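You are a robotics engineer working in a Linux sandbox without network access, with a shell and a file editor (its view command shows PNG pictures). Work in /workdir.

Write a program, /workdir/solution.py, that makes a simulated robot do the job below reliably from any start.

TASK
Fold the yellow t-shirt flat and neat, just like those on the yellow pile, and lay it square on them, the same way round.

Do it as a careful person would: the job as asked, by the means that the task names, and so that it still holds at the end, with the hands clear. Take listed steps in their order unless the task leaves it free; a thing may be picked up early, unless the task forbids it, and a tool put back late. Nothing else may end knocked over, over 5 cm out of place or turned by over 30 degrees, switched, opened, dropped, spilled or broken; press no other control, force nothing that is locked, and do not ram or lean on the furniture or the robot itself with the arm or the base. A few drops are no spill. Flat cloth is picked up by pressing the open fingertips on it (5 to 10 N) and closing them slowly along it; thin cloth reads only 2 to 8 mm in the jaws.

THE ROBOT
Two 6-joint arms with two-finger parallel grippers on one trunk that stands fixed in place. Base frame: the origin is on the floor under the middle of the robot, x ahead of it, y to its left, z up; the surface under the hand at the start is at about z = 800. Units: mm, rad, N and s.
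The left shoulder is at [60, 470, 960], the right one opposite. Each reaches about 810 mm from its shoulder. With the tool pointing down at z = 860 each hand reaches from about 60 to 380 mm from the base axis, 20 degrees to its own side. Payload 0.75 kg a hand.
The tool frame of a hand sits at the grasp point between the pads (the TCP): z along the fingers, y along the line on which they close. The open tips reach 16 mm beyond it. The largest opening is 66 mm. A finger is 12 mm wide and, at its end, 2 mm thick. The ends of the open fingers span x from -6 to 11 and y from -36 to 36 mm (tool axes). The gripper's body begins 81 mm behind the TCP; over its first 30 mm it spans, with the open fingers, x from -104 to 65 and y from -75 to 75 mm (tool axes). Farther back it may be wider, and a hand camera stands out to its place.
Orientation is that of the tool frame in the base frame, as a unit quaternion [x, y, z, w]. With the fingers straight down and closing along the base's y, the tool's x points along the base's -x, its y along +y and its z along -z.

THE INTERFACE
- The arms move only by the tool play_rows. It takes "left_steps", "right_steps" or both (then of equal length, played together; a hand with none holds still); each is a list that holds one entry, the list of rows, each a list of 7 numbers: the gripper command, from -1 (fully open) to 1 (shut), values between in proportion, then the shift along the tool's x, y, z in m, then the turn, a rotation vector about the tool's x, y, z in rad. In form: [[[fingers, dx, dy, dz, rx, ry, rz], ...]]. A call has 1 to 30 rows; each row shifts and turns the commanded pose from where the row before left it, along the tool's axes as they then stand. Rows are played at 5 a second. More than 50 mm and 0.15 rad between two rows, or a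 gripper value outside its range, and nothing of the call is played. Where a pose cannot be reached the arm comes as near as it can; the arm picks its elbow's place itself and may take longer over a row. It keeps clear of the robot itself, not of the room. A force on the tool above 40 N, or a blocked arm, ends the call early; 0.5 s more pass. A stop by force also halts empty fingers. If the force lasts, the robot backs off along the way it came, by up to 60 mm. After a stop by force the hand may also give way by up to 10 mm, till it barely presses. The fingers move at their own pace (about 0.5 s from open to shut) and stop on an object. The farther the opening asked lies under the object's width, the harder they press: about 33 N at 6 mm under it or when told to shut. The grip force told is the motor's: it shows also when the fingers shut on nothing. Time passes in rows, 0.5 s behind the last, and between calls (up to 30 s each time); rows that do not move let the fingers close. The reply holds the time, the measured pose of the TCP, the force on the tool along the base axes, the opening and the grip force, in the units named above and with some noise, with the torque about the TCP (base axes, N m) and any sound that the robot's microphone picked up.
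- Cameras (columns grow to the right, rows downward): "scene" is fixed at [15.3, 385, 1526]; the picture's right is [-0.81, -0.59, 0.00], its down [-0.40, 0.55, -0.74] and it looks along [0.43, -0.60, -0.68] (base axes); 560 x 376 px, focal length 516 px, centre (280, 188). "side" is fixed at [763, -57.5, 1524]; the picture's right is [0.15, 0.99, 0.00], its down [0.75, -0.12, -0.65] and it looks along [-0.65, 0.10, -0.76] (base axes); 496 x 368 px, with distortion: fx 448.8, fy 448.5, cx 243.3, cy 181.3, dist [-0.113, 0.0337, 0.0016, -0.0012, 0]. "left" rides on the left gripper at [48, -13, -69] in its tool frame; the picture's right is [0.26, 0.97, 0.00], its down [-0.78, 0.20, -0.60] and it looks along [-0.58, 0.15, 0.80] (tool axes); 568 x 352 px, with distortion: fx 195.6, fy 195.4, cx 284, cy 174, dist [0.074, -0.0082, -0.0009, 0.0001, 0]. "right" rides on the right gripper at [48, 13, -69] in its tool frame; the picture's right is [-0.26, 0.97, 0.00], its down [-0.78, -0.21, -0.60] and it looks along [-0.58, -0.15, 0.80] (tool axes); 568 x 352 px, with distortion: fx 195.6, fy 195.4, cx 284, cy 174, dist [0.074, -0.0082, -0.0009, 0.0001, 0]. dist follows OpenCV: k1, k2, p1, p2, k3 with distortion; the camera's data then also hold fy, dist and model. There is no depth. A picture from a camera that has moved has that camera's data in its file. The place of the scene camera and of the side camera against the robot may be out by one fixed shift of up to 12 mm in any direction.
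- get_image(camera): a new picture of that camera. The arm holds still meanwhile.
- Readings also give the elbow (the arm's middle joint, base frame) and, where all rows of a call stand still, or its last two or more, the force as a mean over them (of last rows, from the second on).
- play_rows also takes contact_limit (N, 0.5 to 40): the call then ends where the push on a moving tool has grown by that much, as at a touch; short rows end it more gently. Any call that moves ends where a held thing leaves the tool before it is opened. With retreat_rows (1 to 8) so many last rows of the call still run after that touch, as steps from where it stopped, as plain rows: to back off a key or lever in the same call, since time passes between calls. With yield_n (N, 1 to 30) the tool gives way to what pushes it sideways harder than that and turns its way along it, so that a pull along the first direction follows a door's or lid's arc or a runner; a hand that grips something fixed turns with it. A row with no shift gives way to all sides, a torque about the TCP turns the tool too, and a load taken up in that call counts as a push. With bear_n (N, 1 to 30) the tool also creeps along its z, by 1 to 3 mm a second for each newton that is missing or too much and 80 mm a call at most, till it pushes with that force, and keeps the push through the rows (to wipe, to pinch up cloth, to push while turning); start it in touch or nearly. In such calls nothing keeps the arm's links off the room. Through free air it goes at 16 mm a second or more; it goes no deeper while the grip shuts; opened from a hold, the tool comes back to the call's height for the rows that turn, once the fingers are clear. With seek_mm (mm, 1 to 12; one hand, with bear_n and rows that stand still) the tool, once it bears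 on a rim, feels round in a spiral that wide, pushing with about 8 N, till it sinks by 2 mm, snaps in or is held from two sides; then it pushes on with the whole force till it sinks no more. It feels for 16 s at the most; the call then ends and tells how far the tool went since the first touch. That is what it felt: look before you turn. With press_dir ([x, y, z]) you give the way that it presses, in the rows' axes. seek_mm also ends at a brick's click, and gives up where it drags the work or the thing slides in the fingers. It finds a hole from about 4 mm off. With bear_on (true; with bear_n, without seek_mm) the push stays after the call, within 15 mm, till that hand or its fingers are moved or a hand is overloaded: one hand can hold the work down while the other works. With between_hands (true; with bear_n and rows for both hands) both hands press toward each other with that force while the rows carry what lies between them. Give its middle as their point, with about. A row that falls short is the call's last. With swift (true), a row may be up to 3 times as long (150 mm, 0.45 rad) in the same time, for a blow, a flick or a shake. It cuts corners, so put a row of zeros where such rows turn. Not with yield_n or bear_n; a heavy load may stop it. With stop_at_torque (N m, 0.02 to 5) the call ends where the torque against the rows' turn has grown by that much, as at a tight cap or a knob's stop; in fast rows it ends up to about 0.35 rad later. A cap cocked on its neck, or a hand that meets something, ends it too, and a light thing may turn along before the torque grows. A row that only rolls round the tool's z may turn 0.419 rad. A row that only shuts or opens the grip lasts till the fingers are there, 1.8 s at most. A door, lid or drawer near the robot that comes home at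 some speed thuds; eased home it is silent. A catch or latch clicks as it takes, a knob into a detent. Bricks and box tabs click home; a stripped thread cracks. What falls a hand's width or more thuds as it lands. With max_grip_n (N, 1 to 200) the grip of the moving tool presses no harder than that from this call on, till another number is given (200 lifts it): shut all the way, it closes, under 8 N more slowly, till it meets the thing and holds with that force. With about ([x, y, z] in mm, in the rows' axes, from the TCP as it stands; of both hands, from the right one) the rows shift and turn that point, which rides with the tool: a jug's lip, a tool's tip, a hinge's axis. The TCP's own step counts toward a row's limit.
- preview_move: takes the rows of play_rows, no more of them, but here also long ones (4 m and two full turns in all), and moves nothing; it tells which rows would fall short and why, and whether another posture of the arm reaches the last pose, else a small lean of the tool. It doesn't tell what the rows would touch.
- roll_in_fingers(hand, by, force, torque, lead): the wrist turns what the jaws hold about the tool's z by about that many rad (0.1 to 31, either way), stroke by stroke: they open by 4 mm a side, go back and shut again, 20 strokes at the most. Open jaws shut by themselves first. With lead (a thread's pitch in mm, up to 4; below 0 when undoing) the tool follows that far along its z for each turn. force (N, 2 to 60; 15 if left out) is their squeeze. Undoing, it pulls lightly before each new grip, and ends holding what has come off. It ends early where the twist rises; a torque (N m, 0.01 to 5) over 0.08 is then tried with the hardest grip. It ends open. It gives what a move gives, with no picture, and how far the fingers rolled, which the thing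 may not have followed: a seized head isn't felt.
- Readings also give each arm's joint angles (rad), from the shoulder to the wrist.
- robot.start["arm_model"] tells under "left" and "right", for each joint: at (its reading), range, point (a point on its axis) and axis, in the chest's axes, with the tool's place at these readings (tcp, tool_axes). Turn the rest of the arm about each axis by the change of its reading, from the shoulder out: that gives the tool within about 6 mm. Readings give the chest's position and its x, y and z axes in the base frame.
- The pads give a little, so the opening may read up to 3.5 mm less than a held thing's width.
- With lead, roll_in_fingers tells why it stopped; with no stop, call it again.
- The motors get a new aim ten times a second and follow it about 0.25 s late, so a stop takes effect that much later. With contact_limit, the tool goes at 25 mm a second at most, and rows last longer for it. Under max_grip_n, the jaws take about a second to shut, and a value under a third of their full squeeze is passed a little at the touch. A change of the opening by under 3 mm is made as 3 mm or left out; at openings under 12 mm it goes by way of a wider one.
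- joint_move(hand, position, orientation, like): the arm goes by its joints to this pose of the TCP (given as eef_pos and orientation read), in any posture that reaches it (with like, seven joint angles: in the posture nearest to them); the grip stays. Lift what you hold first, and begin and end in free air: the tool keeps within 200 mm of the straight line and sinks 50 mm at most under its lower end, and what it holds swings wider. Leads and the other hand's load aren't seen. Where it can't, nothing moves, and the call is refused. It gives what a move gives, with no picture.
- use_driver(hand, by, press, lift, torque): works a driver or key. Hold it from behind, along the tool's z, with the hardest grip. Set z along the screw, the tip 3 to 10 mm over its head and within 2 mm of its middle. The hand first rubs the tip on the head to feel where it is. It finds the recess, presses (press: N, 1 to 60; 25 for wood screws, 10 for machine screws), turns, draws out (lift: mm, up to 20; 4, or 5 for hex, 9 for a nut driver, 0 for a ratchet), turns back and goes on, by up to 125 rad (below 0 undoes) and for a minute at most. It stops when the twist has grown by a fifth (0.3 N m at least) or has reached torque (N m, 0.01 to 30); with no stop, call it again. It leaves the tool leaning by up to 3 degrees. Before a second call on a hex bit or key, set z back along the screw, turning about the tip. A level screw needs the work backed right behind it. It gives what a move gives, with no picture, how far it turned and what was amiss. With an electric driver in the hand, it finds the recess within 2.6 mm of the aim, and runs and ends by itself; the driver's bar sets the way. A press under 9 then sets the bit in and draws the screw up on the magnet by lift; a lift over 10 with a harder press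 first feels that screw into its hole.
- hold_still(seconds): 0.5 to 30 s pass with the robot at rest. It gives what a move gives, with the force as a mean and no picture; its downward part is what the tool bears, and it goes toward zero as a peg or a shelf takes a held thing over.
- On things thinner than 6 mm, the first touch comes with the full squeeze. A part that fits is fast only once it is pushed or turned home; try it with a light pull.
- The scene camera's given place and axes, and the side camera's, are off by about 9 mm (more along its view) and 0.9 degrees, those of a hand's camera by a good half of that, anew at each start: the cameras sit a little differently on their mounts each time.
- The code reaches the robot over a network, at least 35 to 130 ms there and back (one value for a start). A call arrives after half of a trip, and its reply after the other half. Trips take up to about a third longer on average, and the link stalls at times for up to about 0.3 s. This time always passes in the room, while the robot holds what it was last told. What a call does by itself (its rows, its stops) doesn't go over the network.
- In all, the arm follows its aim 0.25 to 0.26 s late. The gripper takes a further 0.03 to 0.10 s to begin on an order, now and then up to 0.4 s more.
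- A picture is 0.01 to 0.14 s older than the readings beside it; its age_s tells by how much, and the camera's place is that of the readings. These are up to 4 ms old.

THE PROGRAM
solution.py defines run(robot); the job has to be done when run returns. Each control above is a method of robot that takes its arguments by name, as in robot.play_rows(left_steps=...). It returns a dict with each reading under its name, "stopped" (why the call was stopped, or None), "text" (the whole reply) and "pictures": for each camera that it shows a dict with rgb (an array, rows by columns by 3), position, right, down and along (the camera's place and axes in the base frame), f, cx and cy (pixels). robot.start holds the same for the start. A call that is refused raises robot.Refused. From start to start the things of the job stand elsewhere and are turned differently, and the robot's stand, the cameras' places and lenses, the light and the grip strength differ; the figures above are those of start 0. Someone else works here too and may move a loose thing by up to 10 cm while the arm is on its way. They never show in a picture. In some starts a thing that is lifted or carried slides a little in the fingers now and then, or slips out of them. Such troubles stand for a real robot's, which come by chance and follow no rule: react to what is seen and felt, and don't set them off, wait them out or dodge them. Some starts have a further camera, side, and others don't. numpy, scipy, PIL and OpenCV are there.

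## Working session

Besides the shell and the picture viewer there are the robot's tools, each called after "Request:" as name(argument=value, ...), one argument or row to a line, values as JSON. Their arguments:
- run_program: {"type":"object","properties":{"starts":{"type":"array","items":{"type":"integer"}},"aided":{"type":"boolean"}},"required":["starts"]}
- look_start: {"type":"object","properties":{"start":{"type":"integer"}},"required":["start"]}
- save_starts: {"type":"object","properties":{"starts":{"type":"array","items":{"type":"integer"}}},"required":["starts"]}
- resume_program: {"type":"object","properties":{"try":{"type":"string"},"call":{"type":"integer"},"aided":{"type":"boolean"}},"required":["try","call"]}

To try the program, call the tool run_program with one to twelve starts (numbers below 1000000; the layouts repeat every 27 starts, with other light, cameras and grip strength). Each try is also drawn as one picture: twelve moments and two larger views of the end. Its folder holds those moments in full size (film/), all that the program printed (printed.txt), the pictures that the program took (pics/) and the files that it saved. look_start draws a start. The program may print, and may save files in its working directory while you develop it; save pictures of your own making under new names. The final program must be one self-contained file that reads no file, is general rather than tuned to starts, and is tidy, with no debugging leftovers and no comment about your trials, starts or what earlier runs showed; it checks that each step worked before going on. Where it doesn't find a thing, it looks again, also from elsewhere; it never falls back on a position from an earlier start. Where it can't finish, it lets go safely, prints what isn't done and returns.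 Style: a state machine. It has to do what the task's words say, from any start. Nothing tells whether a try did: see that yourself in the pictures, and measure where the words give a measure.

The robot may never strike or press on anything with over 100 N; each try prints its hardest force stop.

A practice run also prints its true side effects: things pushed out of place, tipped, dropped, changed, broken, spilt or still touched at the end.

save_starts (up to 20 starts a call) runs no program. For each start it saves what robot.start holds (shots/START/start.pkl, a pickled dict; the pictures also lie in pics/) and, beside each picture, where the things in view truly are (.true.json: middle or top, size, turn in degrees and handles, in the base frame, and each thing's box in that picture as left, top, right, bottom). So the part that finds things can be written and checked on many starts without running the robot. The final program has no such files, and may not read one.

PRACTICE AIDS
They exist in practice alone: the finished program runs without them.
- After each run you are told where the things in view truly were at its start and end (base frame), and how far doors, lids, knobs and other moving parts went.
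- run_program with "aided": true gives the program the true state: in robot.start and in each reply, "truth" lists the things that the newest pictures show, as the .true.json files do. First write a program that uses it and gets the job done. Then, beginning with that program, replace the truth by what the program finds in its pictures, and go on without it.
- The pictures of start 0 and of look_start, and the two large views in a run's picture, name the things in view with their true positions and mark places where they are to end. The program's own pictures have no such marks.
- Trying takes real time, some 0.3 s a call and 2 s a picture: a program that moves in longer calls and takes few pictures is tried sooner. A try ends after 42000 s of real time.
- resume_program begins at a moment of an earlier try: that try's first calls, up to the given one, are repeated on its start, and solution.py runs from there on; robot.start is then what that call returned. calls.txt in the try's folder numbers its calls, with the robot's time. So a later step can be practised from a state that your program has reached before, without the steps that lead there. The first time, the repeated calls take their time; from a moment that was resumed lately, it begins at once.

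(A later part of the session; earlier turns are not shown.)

```bash
cd /workdir; cat src/a_geom.py src/b_view.py src/c_sight.py
```

```text
"""Fold the yellow t-shirt and lay it on the yellow pile.

Lengths are in mm, angles in degrees unless a name says otherwise; all places are in the base frame.
"""
from typing import NamedTuple

import cv2
import numpy as np
from scipy.spatial import cKDTree
from scipy.spatial.transform import Rotation

TABLE = 800.0
HANDS = ('left', 'right')
OTHER = {'left': 'right', 'right': 'left'}
SIDE = {'left': 1.0, 'right': -1.0}
SHOULDER = {'left': np.array([60.0, 470.0, 960.0]), 'right': np.array([60.0, -470.0, 960.0])}
UPPER_ARM, FOREARM, HAND, CRANK = 305.9, 300.0, 200.0, 0.196
JOINT_LOW = np.array([-3.0, -1.81, 0.35, -3.0, -1.8, -3.0])
JOINT_HIGH = np.array([3.0, 1.2, 3.05, 3.0, 2.17, 3.0])
UP = np.array([0.0, 0.0, 1.0])
AHEAD, LEFT = np.array([1.0, 0.0]), np.array([0.0, 1.0])


# ---------------------------------------------------------------- geometry

def unit(v):
    return np.asarray(v, float) / max(np.linalg.norm(v), 1e-9)


def heading(v):
    return float(np.degrees(np.arctan2(v[1], v[0])))


def direction(angle):
    return np.array([np.cos(np.radians(angle)), np.sin(np.radians(angle))])


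def left_of(v):
    return np.array([-v[1], v[0]])


def wrap(angle, period=360.0):
    return (angle + period / 2) % period - period / 2


def turn(vector):
    return Rotation.from_rotvec(np.radians(vector)).as_matrix()


def tool_axes(yaw, lean=0.0, toward=0.0):
    """Fingers down and closing along y, turned by yaw, then leaning their tips toward a heading."""
    x, y = direction(toward)
    return turn([y * lean, -x * lean, 0.0]) @ turn(UP * yaw) @ np.diag([-1.0, 1.0, -1.0])


def joint_angles(hand, place, axes):
    """Waist, shoulder, elbow, roll, pitch and turn (rad) for a tool pose; None if it is too far."""
    wrist = place - HAND * axes[:, 2] - SHOULDER[hand]
    waist, out = np.arctan2(wrist[1], wrist[0]), np.hypot(wrist[0], wrist[1])
    cosine = (wrist @ wrist - UPPER_ARM ** 2 - FOREARM ** 2) / (2 * UPPER_ARM * FOREARM)
    if abs(cosine) > 1:
        return None
    elbow = np.arccos(cosine)
    shoulder = np.arctan2(out, wrist[2]) - np.arctan2(FOREARM * np.sin(elbow), UPPER_ARM + FOREARM * cosine)
    m = Rotation.from_euler('ZY', [waist, shoulder + elbow]).as_matrix().T @ axes
    roll, pitch, spin = np.arctan2(m[1, 2], m[0, 2]), np.arccos(np.clip(m[2, 2], -1, 1)), np.arctan2(m[2, 1], -m[2, 0])
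    if abs(roll) > np.pi / 2 + 0.6:
        roll, pitch, spin = roll - np.sign(roll) * np.pi, -pitch, spin - np.sign(spin) * np.pi
    return np.array([waist, shoulder - CRANK, elbow + CRANK, roll, pitch, spin])


def joint_margin(hand, place, axes):
    q = joint_angles(hand, place, axes)
    return -1.0 if q is None else float(np.minimum(q - JOINT_LOW, JOINT_HIGH - q).min())


def joint_lines(hand, place, axes):
    """The direction of each joint's axis and a point on it."""
    q = joint_angles(hand, place, axes)
    if q is None:
        return np.zeros((6, 3)), np.zeros((6, 3))
    out = np.array([np.cos(q[0]), np.sin(q[0]), 0.0])
    across, base = np.cross(UP, out), SHOULDER[hand]
    elbow = base + UPPER_ARM * (out * np.sin(q[1] + CRANK) + UP * np.cos(q[1] + CRANK))
    fore = out * np.sin(q[1] + q[2]) + UP * np.cos(q[1] + q[2])
    wrist = elbow + FOREARM * fore
    pitch = Rotation.from_rotvec(fore * q[3]).apply(across)
    return np.array([UP, across, across, fore, pitch, axes[:, 2]]), np.array([base, base, elbow, wrist, wrist, wrist])


def displaced(lines, offsets, place):
    """Where joint offsets (degrees) carry a point of the hand, and how they turn the hand."""
    rotation = np.eye(3)
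    for step, point in zip(turn(lines[0] * offsets[:, None])[::-1], lines[1][::-1]):
        place, rotation = point + step @ (place - point), step @ rotation
    return place, rotation


class Grid:
    """A raster on a level plane: rows run from far to near, columns from left to right."""

    def __init__(self, near, far, right, left, step):
        self.origin, self.step = np.array([far, left], float), step
        self.shape = (int((far - near) / step), int((left - right) / step))
        self.places = self.place(np.stack(np.indices(self.shape)[::-1], -1))

    def place(self, pixel):
        return self.origin - np.asarray(pixel, float)[..., ::-1] * self.step

    def pixel(self, place):
        return ((self.origin - np.asarray(place, float)[..., :2]) / self.step)[..., ::-1]

    def read(self, image, place):
        u, v = np.moveaxis(np.rint(self.pixel(place)).astype(int), -1, 0)
        return image[np.clip(v, 0, self.shape[0] - 1), np.clip(u, 0, self.shape[1] - 1)]

    def fill(self, polygon):
        image = np.zeros(self.shape, np.uint8)
        return cv2.fillPoly(image, [np.rint(self.pixel(polygon) * 8).astype(np.int32)], 1, shift=3) > 0


def disc(radius):
    return cv2.getStructuringElement(cv2.MORPH_ELLIPSE, (2 * int(radius) + 1,) * 2)


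def morph(mask, operation, radius):
    return cv2.morphologyEx(mask.astype(np.uint8), operation, disc(radius)) > 0


# ---------------------------------------------------------------- cameras

class View:
    """A picture from a hand's camera, with the pose that the motors told for it."""

    def __init__(self, hand, picture, place, axes):
        self.hand, self.picture, self.tool = hand, picture, axes
        self.lines = joint_lines(hand, place, axes)
        self.told = np.array(picture['position'], float), np.column_stack([picture[k] for k in ('right', 'down', 'along')])
        self.position, self.axes = self.told
        self.rgb = np.asarray(picture['rgb'], np.float32)

    def pose(self, errors):
        """The camera's pose under six joint offsets and the turn and shift of its mount."""
        position, rotation = displaced(self.lines, errors[:6], self.told[0] + self.tool @ errors[9:])
        return position, rotation @ turn(self.tool @ errors[6:9]) @ self.told[1]

    def project(self, points):
        x, y, z = np.moveaxis((points - self.position) @ self.axes, -1, 0)
        x, y = x / np.maximum(z, 1e-3), y / np.maximum(z, 1e-3)
        seen = (z > 1) & (x * x + y * y < 3.2)
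        r2 = np.minimum(x * x + y * y, 4.0)
        k1, k2, p1, p2, k3 = self.picture.get('dist', np.zeros(5))
        k = 1 + r2 * (k1 + r2 * (k2 + r2 * k3))
        x, y = x * k + 2 * p1 * x * y + p2 * (r2 + 2 * x * x), y * k + p1 * (r2 + 2 * y * y) + 2 * p2 * x * y
        u = self.picture['cx'] + self.picture['f'] * x
        v = self.picture['cy'] + self.picture.get('fy', self.picture['f']) * y
        return u, v, seen & (u >= 1) & (u <= self.rgb.shape[1] - 2) & (v >= 1) & (v <= self.rgb.shape[0] - 2)

    def flatten(self, image, grid, height=TABLE):
        """The image as it falls on a level plane, and where it does."""
        u, v, seen = self.project(np.dstack([grid.places, np.full(grid.shape, height)]))
        u, v = (np.where(seen, w, -9).astype(np.float32) for w in (u, v))
        return cv2.remap(image.astype(np.float32), u, v, cv2.INTER_LINEAR), seen

    def rays(self, places, height=TABLE):
        return (np.column_stack([places, np.full(len(places), height)]) - self.position) @ self.axes


def landing(position, axes, rays, height=TABLE):
    rays = rays @ axes.T
    return position[:2] + rays[:, :2] * (height - position[2]) / rays[:, 2:]


class Calibration:
    """The offsets of each arm's joints and camera, found by making pictures of the bench agree."""

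    SPREAD = np.array([1.0, 0.5, 0.5, 2.2, 1.8, 2.5, 0.35, 0.35, 0.35, 3.0, 3.0, 3.0])
    GRID = Grid(250, 830, -800, 480, 2.5)
    PATCH = 13

    def __init__(self):
        self.errors = {hand: np.zeros(12) for hand in HANDS}

    def correct(self, view):
        view.position, view.axes = view.pose(self.errors[view.hand])
        return view

    def true_pose(self, hand, place, axes):
        place, rotation = displaced(joint_lines(hand, place, axes), self.errors[hand][:6], place)
        return place, rotation @ axes

    def motor_pose(self, hand, place, axes):
        place, rotation = displaced(joint_lines(hand, place, axes), -self.errors[hand][:6], place)
        return place, rotation @ axes

    def texture(self, view):
        """The bench's grain and marks seen from above, without cloth and fingers."""
        smooth = cv2.GaussianBlur(view.rgb, (0, 0), 1.5) + 2
        foreign = (smooth[..., 2] < 0.53 * smooth[..., 1]) | (smooth.max(-1) < 70)
        foreign = morph(morph(foreign, cv2.MORPH_OPEN, 3), cv2.MORPH_DILATE, 6)
        tone = np.log(view.rgb[..., 1] + 5) + np.log(view.rgb[..., 2] + 5)
        flat, seen = view.flatten(np.dstack([tone, foreign]), self.GRID)
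        steep = np.linalg.norm(self.GRID.places - view.position[:2], axis=-1) < 1.7 * (view.position[2] - TABLE)
        good = (seen & steep & (flat[..., 1] < 0.01)).astype(np.float32)
        fine, coarse = (cv2.GaussianBlur(flat[..., 0] * good, (0, 0), s) / (cv2.GaussianBlur(good, (0, 0), s) + 1e-6)
                        for s in (1.0, 5.0))
        image = (np.tanh((fine - coarse) / 0.15) * good).astype(np.float32)
        inner = cv2.erode(good, np.ones((self.PATCH + 6,) * 2), borderValue=0).astype(np.uint8)
        marks = cv2.goodFeaturesToTrack(image, 50, 0.01, 11, mask=inner, blockSize=9)
        return image, inner, np.zeros((0, 2), int) if marks is None else marks[:, 0].astype(int)

    def match(self, first, second, reach):
        """Rows of (pixel in the first, pixel in the second, sharpness along both axes)."""
        half, rows = self.PATCH, []
        source, target = np.pad(first[0], half), np.pad(second[0], half + reach)
        for u, v in first[2]:
            if not second[1][v, u]:
                continue
            score = cv2.matchTemplate(target[v:v + 2 * (half + reach) + 1, u:u + 2 * (half + reach) + 1],
                                      source[v:v + 2 * half + 1, u:u + 2 * half + 1], cv2.TM_CCOEFF_NORMED)
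            _, best, _, (i, j) = cv2.minMaxLoc(score)
            if best < 0.6 or min(i, j) == 0 or max(i, j) == 2 * reach:
                continue
            before, after = np.array([score[j, i - 1], score[j - 1, i]]), np.array([score[j, i + 1], score[j + 1, i]])
            bend = 2 * best - before - after + 1e-5
            found = np.array([u + i - reach, v + j - reach]) + (after - before) / (2 * bend)
            rows.append([u, v, *found, *np.sqrt(np.minimum(bend, 0.08) / (1.1 - best))])
        return np.array(rows).reshape(-1, 6)

    def solve(self, views):
        """Fits the offsets; returns how many marks agree afterwards."""
        agreed = 0
        for reach, scales in ((24, (15, 6, 3)), (10, (4, 2)), (4, (1.5,))):
            textures = [self.texture(self.correct(view)) for view in views]
            links = []
            for a, b in np.ndindex(len(views), len(views)):
                rows = self.match(textures[a], textures[b], reach) if a != b else []
                if len(rows):
                    links.append((a, b, views[a].rays(self.GRID.place(rows[:, :2])),
                                  views[b].rays(self.GRID.place(rows[:, 2:4])), rows[:, :3:-1]))
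            if not links:
                return 0
            for scale in scales:
                agreed = self.adjust(views, links, scale)
        for view in views:
            self.correct(view)
        return agreed

    def adjust(self, views, links, scale):
        spread = np.tile(self.SPREAD, 2)

        def gaps(x):
            poses = [view.pose(x.reshape(2, 12)[HANDS.index(view.hand)]) for view in views]
            return np.vstack([(landing(*poses[a], p) - landing(*poses[b], q)) * w for a, b, p, q, w in links])

        x = np.concatenate([self.errors[hand] for hand in HANDS])
        gap = gaps(x)
        slope = np.stack([(gaps(x + 0.01 * step) - gap) / 0.01 for step in np.eye(24)], -1)
        change = np.zeros(24)
        for _ in range(12):
            miss = np.linalg.norm(gap + slope @ change, axis=1)
            weight = 1 / (1 + (miss / scale) ** 2) / (3 * scale)
            change = np.linalg.lstsq(np.vstack([(slope * weight[:, None, None]).reshape(-1, 24), np.diag(1 / spread)]),
                                     np.concatenate([-(gap * weight[:, None]).ravel(), -x / spread]), rcond=None)[0]
        self.errors = dict(zip(HANDS, (x + change).reshape(2, 12)))
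        return int((miss < 1.5).sum())


# ---------------------------------------------------------------- seeing cloth

class Sight:
    """What some views show together on a level plane: yellow cloth, the ink of its print and bare ground."""

    def __init__(self, views, grid, height=TABLE + 4):
        self.grid = grid
        total, share, inked = np.zeros((3, *grid.shape), np.float32)
        self.bare = np.zeros(grid.shape, bool)
        for view in views:
            yellow, ink, weight = self.classify(view, grid, height)
            total += weight
            share += weight * yellow
            inked += weight * ink
            self.bare |= (yellow < 0.15) & (weight > 0.1 * weight.max())
        self.seen = total > 0
        self.yellow = self.seen & (share > 0.5 * total) & ~self.bare
        self.ink = inked / (total + 1e-12)

    @staticmethod
    def classify(view, grid, height):
        """How yellow (0 to 1) each cell looks, how much darker than a fold's warm shade, and how sharply the view sees it."""
        tone = np.log(cv2.GaussianBlur(view.rgb, (0, 0), 0.6) + 8)
        redness, warmth = tone[..., 0] - tone[..., 1], tone[..., 1] - tone[..., 2]
        light = cv2.GaussianBlur(view.rgb.max(-1), (0, 0), 1.0)
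        dark = light < 0.45 * np.percentile(light, 85)
        fingers = morph(morph(dark, cv2.MORPH_OPEN, 3), cv2.MORPH_DILATE, 4)
        flat, seen = view.flatten(np.dstack([warmth - 1.5 * redness, tone @ (-1.0, 0.4, 0.27), fingers]), grid, height)
        seen &= flat[..., 2] < 0.01
        drop = view.position[2] - height
        distance = np.hypot(np.linalg.norm(grid.places - view.position[:2], axis=-1), drop)
        seen &= distance < 2.3 * drop
        if seen.sum() < 500:
            return np.zeros((3, *grid.shape), np.float32)
        index = flat[..., 0]
        wood = np.percentile(index[seen], 20)
        wood = np.median(index[seen & (index < wood + 0.12)])
        coloured = seen & (index > wood + 0.18)
        if coloured.sum() < 200:
            return np.zeros(grid.shape), np.zeros(grid.shape), seen * (drop / distance ** 2) ** 2
        cloth = np.percentile(index[coloured], 30)
        yellow = np.clip((index - wood) / (cloth - wood), 0, 1)
        return yellow, flat[..., 1] - np.median(flat[..., 1][coloured]), seen * (drop / distance ** 2) ** 2

    def patches(self, least=4000.0, outside=None):
        """The patches of cloth larger than an area, the largest first; a rectangle may be left out."""
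        mask = self.yellow if outside is None else self.yellow & (outside.beyond(self.grid.places) > 0)
        mask = morph(morph(mask, cv2.MORPH_CLOSE, 2), cv2.MORPH_OPEN, 2)
        outlines, _ = cv2.findContours(mask.astype(np.uint8), cv2.RETR_EXTERNAL, cv2.CHAIN_APPROX_NONE)
        found = [Patch(self, self.grid.place(o[:, 0])) for o in outlines if cv2.contourArea(o) * self.grid.step ** 2 > least]
        return sorted(found, key=lambda patch: -patch.area)


class Box(NamedTuple):
    centre: np.ndarray
    along: np.ndarray
    length: float
    width: float

    def point(self, along=0.0, across=0.0):
        return self.centre + self.along * along + left_of(self.along) * across

    def local(self, places):
        return (places - self.centre) @ np.array([self.along, left_of(self.along)]).T

    def beyond(self, places):
        """How far places lie outside the rectangle."""
        return (np.abs(self.local(places)) - (self.length / 2, self.width / 2)).max(-1)


class Patch:
    """The outline of a piece of cloth."""

    def __init__(self, sight, outline):
        self.sight, self.grid, self.outline = sight, sight.grid, outline
        self.mask = self.grid.fill(outline)
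        self.points = self.grid.places[self.mask]
        self.area = len(self.points) * self.grid.step ** 2
        self.centre = self.points.mean(0)
        rim = morph(self.mask, cv2.MORPH_DILATE, 2) & ~self.mask
        self.hidden = max(float((~sight.seen[part]).mean()) for part in (rim, self.mask))

    def tip(self, way, near=None, within=np.inf):
        """The point of the outline that lies farthest along a direction."""
        ring = resampled(self.outline, 2.0)
        if near is not None:
            gap = np.linalg.norm(ring - near, axis=1)
            ring = ring[gap <= max(within, gap.min())]
        reach = ring @ way
        close = (reach > reach.max() - 3) & (np.linalg.norm(ring - ring[np.argmax(reach)], axis=1) < 20)
        return ring[close].mean(0)

    def profile(self, way, place, offsets):
        """How far the cloth reaches from a place along a direction, on lines so far to the left of it."""
        ahead, aside = np.array([way, left_of(way)]) @ (self.outline - place).T
        return np.array([ahead[np.abs(aside - offset) < 2.5].max(initial=0.0) for offset in offsets])

    def end(self, way, place):
        """Where the cloth ends along a direction, on the line through a place."""
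        return place + way * self.profile(way, place, (-4.0, 0.0, 4.0)).max()

    def print_near(self, place, within):
        """The darkest spot of ink near a place, and how much it stands out from the cloth round it."""
        inner = (morph(self.mask, cv2.MORPH_ERODE, 4) & self.sight.seen).astype(np.float32)
        ink = np.clip(self.sight.ink, -0.1, 0.2) * inner
        spot, wide = (cv2.GaussianBlur(ink, (0, 0), s / self.grid.step) / (cv2.GaussianBlur(inner, (0, 0), s / self.grid.step) + 0.1)
                      for s in (11.0, 40.0))
        near = np.linalg.norm(self.grid.places - place, axis=-1) < within
        _, strength, _, pixel = cv2.minMaxLoc((spot - wide) * near)
        return self.grid.place(pixel), strength

    def around(self, place, radius):
        return self.points[np.linalg.norm(self.points - place, axis=1) < radius]

    def box(self, way):
        """The smallest rectangle round the patch, its first axis being the one nearest to a direction."""
        angle = cv2.minAreaRect(self.outline.astype(np.float32))[2]
        along = direction(heading(way) + wrap(angle - heading(way), 90))
        axes = np.array([along, left_of(along)])
        low, high = (self.outline @ axes.T).min(0), (self.outline @ axes.T).max(0)
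        return Box((low + high) / 2 @ axes, along, *(high - low))

    def flaps(self):
        """(end, outward direction, score) of the parts that stick out; those between two notches come first."""
        ring = resampled(self.outline, 3.0)
        hull = cv2.convexHull(ring.astype(np.float32))
        depth = np.array([cv2.pointPolygonTest(hull, point, True) for point in ring.tolist()])
        around = np.arange(1, 34)
        found = []
        for i in np.flatnonzero(depth < 2.0):
            before, after = (i - around) % len(ring), (i + around) % len(ring)
            notches = np.array([before[np.argmax(depth[before] + around * 0.05)], after[np.argmax(depth[after] + around * 0.05)]])
            root, chord = ring[notches].mean(0), np.diff(ring[notches], axis=0)[0]
            way = unit([chord[1], -chord[0]])
            way *= np.sign(way @ (ring[i] - root) + 1e-9)
            part = ring[np.concatenate([before, after])]
            middle = part[np.argmin(np.abs((part - root) @ unit(chord)) + 1e3 * ((part - root) @ way < 0))]
            length = (middle - root) @ way
            found.append((middle, way, 3 * depth[notches].min() + 40 * length / (np.linalg.norm(chord) + 20)))
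        flaps = []
        for flap in sorted(found, key=lambda flap: -flap[2]):
            if all(np.linalg.norm(flap[0] - other[0]) > 60 for other in flaps):
                flaps.append(flap)
        return flaps


def resampled(outline, step):
    """A closed outline, smoothed a little, with evenly spaced points."""
    ring = sum(np.roll(outline, shift, 0) for shift in range(-2, 3)) / 5
    ring = np.vstack([ring, ring[:1]])
    run = np.concatenate([[0.0], np.cumsum(np.linalg.norm(np.diff(ring, axis=0), axis=1))])
    return np.column_stack([np.interp(np.arange(0, run[-1], step), run, column) for column in ring.T])


# One side of a flat t-shirt: along the seam from the hem, and outward from the seam.
BODY_WIDTH, BODY_LENGTH = 348.0, 482.0
PRINT = np.array([315.0, -BODY_WIDTH / 2])
ARMPIT, CUFF_LOW, CUFF_TOP, SHOULDER_END = np.array([(288.0, 0.0), (287.0, 36.0), (374.0, 86.0), (432.0, 0.0)])
SIDE_LINE = np.vstack([np.linspace((60.0, 0.0), ARMPIT, 14), np.linspace(ARMPIT, CUFF_LOW, 5),
                       np.linspace(CUFF_LOW, CUFF_TOP, 9), np.linspace(CUFF_TOP, SHOULDER_END, 9)])
HEM_LINE = np.vstack([np.linspace((180.0, 0.0), (0.0, 0.0), 10), np.linspace((0.0, 0.0), (0.0, -BODY_WIDTH), 17),
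                      np.linspace((0.0, -BODY_WIDTH), (180.0, -BODY_WIDTH), 10)])
# The collar's end of the outline: from the middle of the neck sideways, and outward.
COLLAR_LINE = np.array([(0.0, 0.0), (37.0, 6.0), (56.0, 17.0), (74.0, 2.0), (90.0, -4.0)])


class Side(NamedTuple):
    """A side seam with its sleeve, as found in an outline."""
    origin: np.ndarray
    along: np.ndarray
    out: np.ndarray
    misfit: float

    def place(self, local):
        return self.origin + np.asarray(local) @ np.array([self.along, self.out])

    def local(self, place):
        return (place - self.origin) @ np.array([self.along, self.out]).T

    def opposite(self):
        return self._replace(origin=self.place((0.0, -BODY_WIDTH)), out=-self.out)


def find_sides(patch, line, anchor):
    """Where a line of the shirt's pattern lies on the outline, the best fit first.

    The anchor is a distance from the hem at which the line has 180 mm of straight seam behind it.
    """
    ring = resampled(patch.outline, 3.0)
    tree = cKDTree(ring)
    turning = np.sign(cv2.contourArea(ring.astype(np.float32), True))
    guesses = []
    for i in range(0, len(ring), 2):
        for way in (1, -1):
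            along = unit(ring[i] - ring[(i - 60 * way) % len(ring)])
            side = Side(ring[i] - along * anchor, along, -left_of(along) * way * turning, 0.0)
            guesses.append(side._replace(misfit=np.minimum(tree.query(side.place(line))[0], 30).mean()))
    fitted = []
    for side in sorted(guesses, key=lambda side: side.misfit)[:16]:
        for _ in range(12):
            points = side.place(line)
            gap, nearest = tree.query(points)
            weight = 1 / (1 + (gap / 8) ** 2)
            mine, theirs = (np.average(p, 0, weight) for p in (points, ring[nearest]))
            m = ((points - mine) * weight[:, None]).T @ (ring[nearest] - theirs)
            spin = turn(UP * heading([m[0, 0] + m[1, 1], m[0, 1] - m[1, 0]]))[:2, :2]
            side = Side(theirs + spin @ (side.origin - mine), spin @ side.along, spin @ side.out, np.sqrt((gap ** 2).mean()))
        fitted.append(side)
    sides = []
    for side in sorted(fitted, key=lambda side: side.misfit):
        if all(np.linalg.norm(side.place(CUFF_TOP) - other.place(CUFF_TOP)) > 60 for other in sides):
            sides.append(side)
    return sides


def find_neck(patch, way, place):
    """The middle of the collar where the cloth ends beyond a place, and how far the outline is from a collar's."""
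    sideways = np.arange(-84.0, 85.0, 3.0)
    collar = np.interp(np.abs(sideways), *COLLAR_LINE.T)
    fits = []
    for shift in np.arange(-45.0, 46.0, 3.0):
        rest = patch.profile(way, place, sideways + shift) - collar
        slope, level = np.polyfit(sideways, rest, 1)
        fits.append((np.std(rest - np.clip(slope, -0.15, 0.15) * sideways), shift, level))
    misfit, shift, level = min(fits)
    return place + way * level + left_of(way) * shift, misfit


# ---------------------------------------------------------------- seeing the bench and the pile's board

BOARD_LENGTH, BOARD_WIDTH, BOARD_TOP = 310.0, 270.0, TABLE + 9


def find_board(views, grid):
    """The rectangle that has the board's grey-blue inside its rim and wood outside, and the share of the rim that shows so."""
    total, votes = np.zeros((2, *grid.shape), np.float32)
    for view in views:
        yellow, _, weight = Sight.classify(view, grid, BOARD_TOP)
        weight = weight * (yellow < 0.3)
        tone = np.log(cv2.GaussianBlur(view.rgb, (0, 0), 0.8) + 8)
        blue = view.flatten(tone[..., 2] - tone[..., 0], grid, BOARD_TOP)[0]
        if (weight > 0).sum() > 500:
            total += weight
            votes += weight * np.clip((blue - np.median(blue[weight > 0])) / 0.2 - 1, -1, 1)
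    votes /= total + 1e-12
    stencil = Grid(-220, 222, -220, 222, grid.step)
    middle = stencil.places.mean((0, 1))
    best = (-np.inf,)
    for angle in np.arange(-45.0, 45.0, 1.5):
        along = direction(angle)
        depth = np.minimum(BOARD_LENGTH / 2 - np.abs((stencil.places - middle) @ along),
                           BOARD_WIDTH / 2 - np.abs((stencil.places - middle) @ left_of(along)))
        rim = (np.clip(depth / 2, -1, 1) * (np.abs(depth) < 12)).astype(np.float32)
        _, score, _, pixel = cv2.minMaxLoc(cv2.filter2D(votes, -1, rim / np.abs(rim).sum(), borderType=cv2.BORDER_CONSTANT))
        best = max(best, (score, angle, pixel))
    return Box(grid.place(best[2]), direction(best[1]), BOARD_LENGTH, BOARD_WIDTH), best[0]


def find_edge(views):
    """The x of the bench's near edge: coming from the middle, the first place where the wood ends."""
    grid = Grid(150, 640, -260, 260, 2.0)
    wood = []
    for view in views:
        light, seen = view.flatten(view.rgb.sum(-1), grid)
        yellow, _, weight = Sight.classify(view, grid, TABLE)
        usable = seen & (yellow < 0.3)
        middle = usable & (weight > 0) & (grid.places[..., 0] > 420)
        if middle.sum() > 500:
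            wood.append(np.where(usable, light / np.median(light[middle]), np.nan))
    level = np.ma.median(np.ma.masked_invalid(np.hstack(wood)), axis=1).filled(0)
    drop = np.maximum(level[:-4] - level[4:], 0) / (level[:-4] + 0.1) * (level[:-4] > 0.7)
    row = int(np.argmax(drop > 0.6 * drop.max()))
    row += int(np.argmax(drop[row:row + 6])) + 2
    return float(grid.places[row, 0, 0])
```

```bash
cd /workdir; cat src/d_arms.py
```

```text
# ---------------------------------------------------------------- moving

OPEN, SHUT = 66.0, 0.0
FINGERTIP = 16.0
FAST, STEADY, SLOW = 480.0, 240.0, 130.0
HAND_BALLS = np.array([(0, 50, -96, 33), (0, -50, -96, 33), (-85, 0, -110, 32), (48, 0, -69, 25),
                       (0, 0, -150, 40), (0, 0, -200, 45), (0, 0, -30, 30)], float)
CLEARANCE = 36.0


class Trouble(Exception):
    """A step did not work."""


class Pose(NamedTuple):
    """Where the fingertips truly are, how the tool is turned and leans, and the opening."""
    x: float
    y: float
    z: float
    yaw: float = 0.0
    lean_x: float = 0.0
    lean_y: float = 0.0
    grip: float = OPEN

    @classmethod
    def of(cls, tcp, axes, grip):
        lean = unit(axes[:2, 2]) * np.degrees(np.arccos(np.clip(-axes[2, 2], -1, 1)))
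        upright = turn([-lean[1], lean[0], 0.0]) @ axes
        return cls(*(tcp + FINGERTIP * axes[:, 2]), heading(-upright[:, 0]), *lean, grip)

    @property
    def place(self):
        return np.array([self.x, self.y])

    @property
    def lean(self):
        return np.array([self.lean_x, self.lean_y])

    @property
    def frame(self):
        axes = tool_axes(self.yaw, np.linalg.norm(self.lean), heading(self.lean))
        return np.array(self[:3]) - FINGERTIP * axes[:, 2], axes

    def at(self, place, z, **changes):
        return self._replace(x=place[0], y=place[1], z=z, **changes)

    def moved(self, shift=(0.0, 0.0), rise=0.0, **changes):
        return self.at(self.place + shift, self.z + rise, **changes)

    def leaning(self, lean):
        return self._replace(lean_x=lean[0], lean_y=lean[1])


def outward(hand, place):
    return unit(np.asarray(place)[:2] - SHOULDER[hand][:2])


def reaches(hand, pose):
    return joint_margin(hand, *pose.frame) > 0.08


def comfortable(hand, place, yaw):
    """The nearest yaw that the wrist allows at a place."""
    waist = heading(outward(hand, place))
    return waist + np.clip(wrap(yaw - waist), -140, 140)


def within_reach(hand, pose):
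    """The pose, leaning away from the shoulder as far as it has to; at the arm's full length it may fall a little short."""
    way = outward(hand, pose.place)
    for short in np.arange(0.0, 25.0, 4.0):
        for extra in np.arange(0.0, 112.0, 2.0):
            trial = pose.moved(-way * short).leaning(pose.lean + way * extra)
            if reaches(hand, trial):
                return trial
    raise Trouble(f'the {hand} hand cannot reach {np.round(pose[:3])}')


def bulk(hand, pose):
    """Balls (x, y, z, radius) that fill a hand and its forearm."""
    place, axes = pose.frame
    elbow, wrist = joint_lines(hand, place, axes)[1][2:4]
    middles = np.vstack([place + HAND_BALLS[:, :3] @ axes.T, np.linspace(wrist, elbow, 6)[1:5]])
    return np.column_stack([middles, np.append(HAND_BALLS[:, 3], [32.0] * 4)])


def gap_between(first, second):
    first, second = first[..., :, None, :], second[..., None, :, :]
    return (np.linalg.norm((first - second)[..., :3], axis=-1) - (first + second)[..., 3]).min((-1, -2))


def feasible(poses, moving):
    """The poses, with the moving hands leaning so that they reach them and keep clear of each other."""
    poses = {hand: within_reach(hand, poses[hand]) if hand in moving else poses[hand] for hand in HANDS}
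    balls = {hand: bulk(hand, poses[hand]) for hand in HANDS}
    gap = gap_between(*balls.values())
    while gap < CLEARANCE:
        best = (gap + 0.5,)
        for hand in moving:
            inward = heading(poses[OTHER[hand]].place - poses[hand].place)
            for angle in (-50, 0, 50):
                pose = poses[hand].leaning(poses[hand].lean + 4 * direction(inward + angle))
                trial = bulk(hand, pose)
                if reaches(hand, pose) and (trial[:4, 2] - trial[:4, 3]).min() > TABLE + 5:
                    best = max(best, (gap_between(trial, balls[OTHER[hand]]), hand, pose, trial), key=lambda option: option[0])
        if len(best) == 1:
            break
        gap, hand, poses[hand], balls[hand] = best
    return poses


def between(start, end, share):
    moving = [hand for hand in HANDS if start[hand] != end[hand]]
    return feasible({**start, **{hand: Pose(*(np.array(start[hand]) * (1 - share) + np.array(end[hand]) * share))
                                 for hand in moving}}, moving)


def placed(hand, x, y, z, yaw=0.0, lean=0.0, grip=OPEN):
    return Pose(x, y, z, yaw, *(outward(hand, (x, y)) * lean), grip)


def mirrored(x, y, z, yaw=0.0, lean=0.0, grip=OPEN):
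    """Poses for both hands; y and yaw are the left one's."""
    return {hand: placed(hand, x, SIDE[hand] * y, z, SIDE[hand] * yaw, lean, grip) for hand in HANDS}


class Arms:
    """Queues straight moves between poses and plays them as rows."""

    def __init__(self, robot):
        self.robot, self.reading = robot, dict(robot.start)
        self.calibration = Calibration()
        self.queue = []
        self.sense = {hand: np.zeros(6) for hand in HANDS}
        self.start_from_reading({hand: self.opening(hand) for hand in HANDS})

    def measured(self, hand):
        return (np.array(self.reading[hand + '_eef_pos'], float),
                Rotation.from_quat(self.reading[hand + '_orientation']).as_matrix())

    def actual(self, hand):
        return Pose.of(*self.calibration.true_pose(hand, *self.measured(hand)), self.opening(hand))

    def opening(self, hand):
        return float(self.reading[hand + '_opening'])

    def force(self, hand):
        return np.array(self.reading[hand + '_wrist_force'], float)

    def start_from_reading(self, grips):
        self.aim = {hand: self.measured(hand) for hand in HANDS}
        self.joints = dict.fromkeys(HANDS)
        self.goal = {}
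        for hand in HANDS:
            pose = self.actual(hand)
            waist = heading(outward(hand, pose.place))
            self.goal[hand] = pose._replace(yaw=waist + wrap(pose.yaw - waist), grip=grips[hand])
        self.reached = self.goal

    def forget_queue(self):
        self.queue, self.goal = [], self.reached

    def to(self, poses, speed=STEADY, rows=1):
        start = self.goal
        end = feasible({**start, **poses}, poses)
        for hand in poses:
            change = np.subtract(end[hand], start[hand])
            length = max(np.linalg.norm(change[:3]), 5.8 * np.linalg.norm(change[3:6]))
            rows = max(rows, int(np.ceil(5 * length / speed - 1e-6)))
        self.queue += [between(start, end, share) for share in np.arange(1, rows + 1) / rows]
        self.goal = end
        return self

    def shift(self, hands, shift=(0.0, 0.0), rise=0.0, speed=STEADY, rows=1, **changes):
        return self.to({hand: self.goal[hand].moved(shift, rise, **changes) for hand in hands}, speed, rows)

    def wait(self, rows=1):
        return self.to({}, rows=rows)

    def play(self, pressing=False):
        """Plays the queue; after a stop without a push on the hands it goes on at half the speed."""
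        queue, self.queue = self.queue, []
        stops = 0
        while queue:
            rows, queue = queue[:28], queue[28:]
            stop = self.play_rows(rows, pressing)
            if not stop:
                continue
            stops += 1
            self.aim = {hand: self.measured(hand) for hand in HANDS}
            if stops > 2 or max(np.linalg.norm(self.force(hand)) for hand in HANDS) > 26 or 'force' in stop:
                self.start_from_reading({hand: SHUT if self.opening(hand) < 20 else self.opening(hand) for hand in HANDS})
                raise Trouble(stop)
            here = {hand: np.array(self.actual(hand)) for hand in HANDS}
            gaps = [sum(np.linalg.norm((row[hand] - here[hand])[[0, 1, 2, 6]]) for hand in HANDS) for row in rows]
            rest = rows[int(np.argmin(gaps)):]
            queue = [rest[0]] + [row for pair in zip(rest, rest[1:]) for row in (between(*pair, 0.5), pair[1])] + queue

    def command(self, hand, pose, pressing):
        """What to tell the motors: each joint leads by its friction, and the shoulder by its sag too."""
        frame = self.calibration.motor_pose(hand, *pose.frame)
        joints = joint_angles(hand, *frame)
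        if pressing:
            self.sense[hand][1:3] = np.minimum(self.sense[hand][1:3] + 1, 1)
        elif joints is not None and self.joints[hand] is not None:
            self.sense[hand] = np.clip(self.sense[hand] + np.degrees(joints - self.joints[hand]) / 0.3, -1, 1)
        self.joints[hand] = joints
        lines = joint_lines(hand, *frame)
        load = np.linalg.norm((lines[1][3] - lines[1][0])[:2]) / (UPPER_ARM + FOREARM)
        lead = self.sense[hand] * (0.1, 1.35 * load, 0.35, 0.0, 0.2, 0.0) - (0.0, 2.0 * load - 0.7, 0.0, 0.0, 0.3, 0.0)
        place, rotation = displaced(lines, lead, frame[0])
        return place, rotation @ frame[1]

    def play_rows(self, queue, pressing):
        steps, aim = {hand: [] for hand in HANDS}, dict(self.aim)
        for row in queue:
            for hand in HANDS:
                place, axes = aim[hand]
                new_place, new_axes = self.command(hand, row[hand], pressing)
                shift = axes.T @ (new_place - place) / 1000
                rotation = Rotation.from_matrix(axes.T @ new_axes).as_rotvec()
                shift *= min(1.0, 0.148 / (np.linalg.norm(shift) + 1e-9))
                rotation *= min(1.0, 0.44 / (np.linalg.norm(rotation) + 1e-9))
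                steps[hand].append([float(np.clip(1 - 2 * row[hand].grip / OPEN, -1, 1)), *shift.tolist(), *rotation.tolist()])
                aim[hand] = place + axes @ shift * 1000, axes @ Rotation.from_rotvec(rotation).as_matrix()
        rows = np.array(steps['left'] + steps['right'])
        swift = np.linalg.norm(rows[:, 1:4], axis=1).max() > 0.0497 or np.linalg.norm(rows[:, 4:], axis=1).max() > 0.149
        try:
            reply = self.robot.play_rows(left_steps=[steps['left']], right_steps=[steps['right']], swift=bool(swift))
        except self.robot.Refused as refusal:
            raise Trouble(f'a move was refused: {refusal}')
        self.reading.update(reply)
        self.aim, self.reached = aim, queue[-1]
        if reply['stopped']:
            return reply['stopped']
        if max(np.linalg.norm(self.measured(hand)[0] - aim[hand][0]) for hand in HANDS) > 55:
            return 'a move fell short'
        for hand in HANDS:
            self.trim(hand)
        return None

    def trim(self, hand):
        """Takes up an offset of the command that shows while the hand is free in the air."""
        (place, axes), wanted = self.measured(hand), self.calibration.motor_pose(hand, *self.reached[hand].frame)
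        shift, rotation = place - wanted[0], axes @ wanted[1].T
        free = self.reached[hand].z > TABLE + 100 and np.linalg.norm(self.force(hand)) < 13
        if free and (np.linalg.norm(shift) > 22 or Rotation.from_matrix(rotation).magnitude() > 0.15):
            self.aim[hand] = self.aim[hand][0] + shift, rotation @ self.aim[hand][1]

    def view(self, hand):
        reply = self.robot.get_image(camera=hand)
        self.reading.update(reply)
        return self.calibration.correct(View(hand, reply['pictures'][hand], *self.measured(hand)))

    def views(self, poses):
        self.to(poses, FAST).wait().play()
        return [self.view(hand) for hand in poses]


# ---------------------------------------------------------------- handling cloth

PRESS = 8.0
HELD = 1.5


class Grasp(NamedTuple):
    """Where one fingertip comes down on the cloth, and in which direction and how far off the other one does.

    A thick rim curls up as the inner fingertip presses; with a tilt (open, shut), the outer one gets under it.
    """
    spot: np.ndarray
    way: np.ndarray
    yaw_near: float = 0.0
    span: float = 50.0
    askew: tuple = (-40, 40)
    tilt: tuple = (0.0, 0.0)
    meet: float = 15.0
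    floor: float = TABLE


def straddling(pose, way):
    """The pose shifted so that the inner fingertip is at its place and the outer one at its height."""
    edge, jaw, _ = pose.frame[1].T
    corner = edge * (2.5 - 8.5 * np.clip(edge[2] / 0.15, -1, 1))
    half = jaw * np.sign(jaw[:2] @ way) * pose.grip / 2
    return pose.moved(half[:2] - corner[:2], -corner[2] - half[2])


def pinch_options(hand, grasp):
    """Open and shut poses on the bench, each with a cost that grows as it leans or is askew to the rim."""
    options = []
    for askew in range(grasp.askew[0], grasp.askew[1] + 1, 10):
        way = direction(heading(grasp.way) + askew)
        across = left_of(way) * (1.0 if left_of(way) @ outward(hand, grasp.spot) > 0 else -1.0)
        yaw = grasp.yaw_near + wrap(heading(way) - 90 - grasp.yaw_near, 180)
        twist = yaw - heading(outward(hand, grasp.spot))
        yaw -= 180 * np.sign(twist) * (abs(twist) > 150)
        for lean in range(0, 43, 6):
            wide = straddling(Pose(*grasp.spot, grasp.floor, yaw, *(across * lean - way * grasp.tilt[0]), grasp.span), way)
            shut = straddling(Pose(*(grasp.spot + way * grasp.meet), grasp.floor, yaw,
                                   *(across * lean - way * grasp.tilt[1]), SHUT), way)
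            if all(reaches(hand, pose) for pose in (wide.moved(rise=-PRESS), wide.moved(rise=25.0), shut)):
                options.append((lean + 1.2 * abs(askew), wide, shut))
    return options


def pinch_poses(arms, grasps):
    """The cheapest open and shut poses in which the hands keep clear of each other."""
    options = [pinch_options(hand, grasps[hand]) if hand in grasps else [(0, arms.goal[hand], None)] for hand in HANDS]
    if not all(options):
        raise Trouble('the cloth is out of reach')
    left, right = (np.array([bulk(hand, wide) for _, wide, _ in own]) for hand, own in zip(HANDS, options))
    cost = np.add.outer(*([option[0] for option in own] for own in options))
    cost = cost + 10 * np.maximum(CLEARANCE + 4 - gap_between(left[:, None], right[None]), 0)
    best = np.unravel_index(np.argmin(cost), cost.shape)
    return {hand: own[index][1:] for hand, own, index in zip(HANDS, options, best) if hand in grasps}


def pinch(arms, grasps, hover=45.0):
    """Presses the open fingertips down across the rims and closes them slowly, sweeping inward.

    A hand that stays empty tries again a little deeper. Returns the spots that the hands hold.
    """
    spots = {}
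    for attempt in range(3):
        plans = pinch_poses(arms, grasps)
        if attempt:
            arms.shift(grasps, rise=40.0, grip=30.0)
        else:
            arms.to({hand: wide.moved(rise=hover + 40) for hand, (wide, _) in plans.items()}, FAST)
        arms.to({hand: wide.moved(rise=hover) for hand, (wide, _) in plans.items()}).play()
        wide, shut = ({hand: plan[i].moved(-outward(hand, plan[i].place) * 0.4 * PRESS, -PRESS) for hand, plan in plans.items()}
                      for i in (0, 1))
        arms.to(wide, SLOW).wait().to(shut, rows=5 + 3 * any(grasp.tilt[1] for grasp in grasps.values())).wait().play(pressing=True)
        spots.update({hand: grasp.spot for hand, grasp in grasps.items()})
        grasps = {hand: grasp._replace(spot=grasp.spot - grasp.way * 7, span=min(grasp.span + 10, OPEN))
                  for hand, grasp in grasps.items() if arms.opening(hand) < HELD}
        if not grasps:
            return spots
    raise Trouble('the fingers catch no cloth')


def check_hold(arms, hands):
    for hand in hands:
        if arms.opening(hand) < HELD:
            raise Trouble(f'the {hand} hand holds no cloth')


def let_go(arms, away, opening=45.0):
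    """Opens the hands and draws them up and off the cloth, each in its direction."""
    arms.shift(away, rise=1.0, grip=opening).wait()
    arms.to({hand: arms.goal[hand].moved(way * 25, 35) for hand, way in away.items()}, SLOW + 60)
    arms.shift(away, rise=60.0, speed=FAST, grip=OPEN)
    return arms


def release_flap(arms, way, opening=30.0):
    """Opens a little and draws the hands up and along the flap, so that its end falls flat."""
    arms.shift(HANDS, way * 0.4 * opening, grip=opening).wait()
    arms.shift(HANDS, way * 18, 28.0, SLOW)
    arms.shift(HANDS, rise=60.0, speed=FAST)
    return arms


def folded_over(pose, way):
    """The yaw that a hand needs once the rim that it holds is folded over along a direction."""
    return pose.yaw - 2 * wrap(pose.yaw + 90 - heading(way), 180)
```

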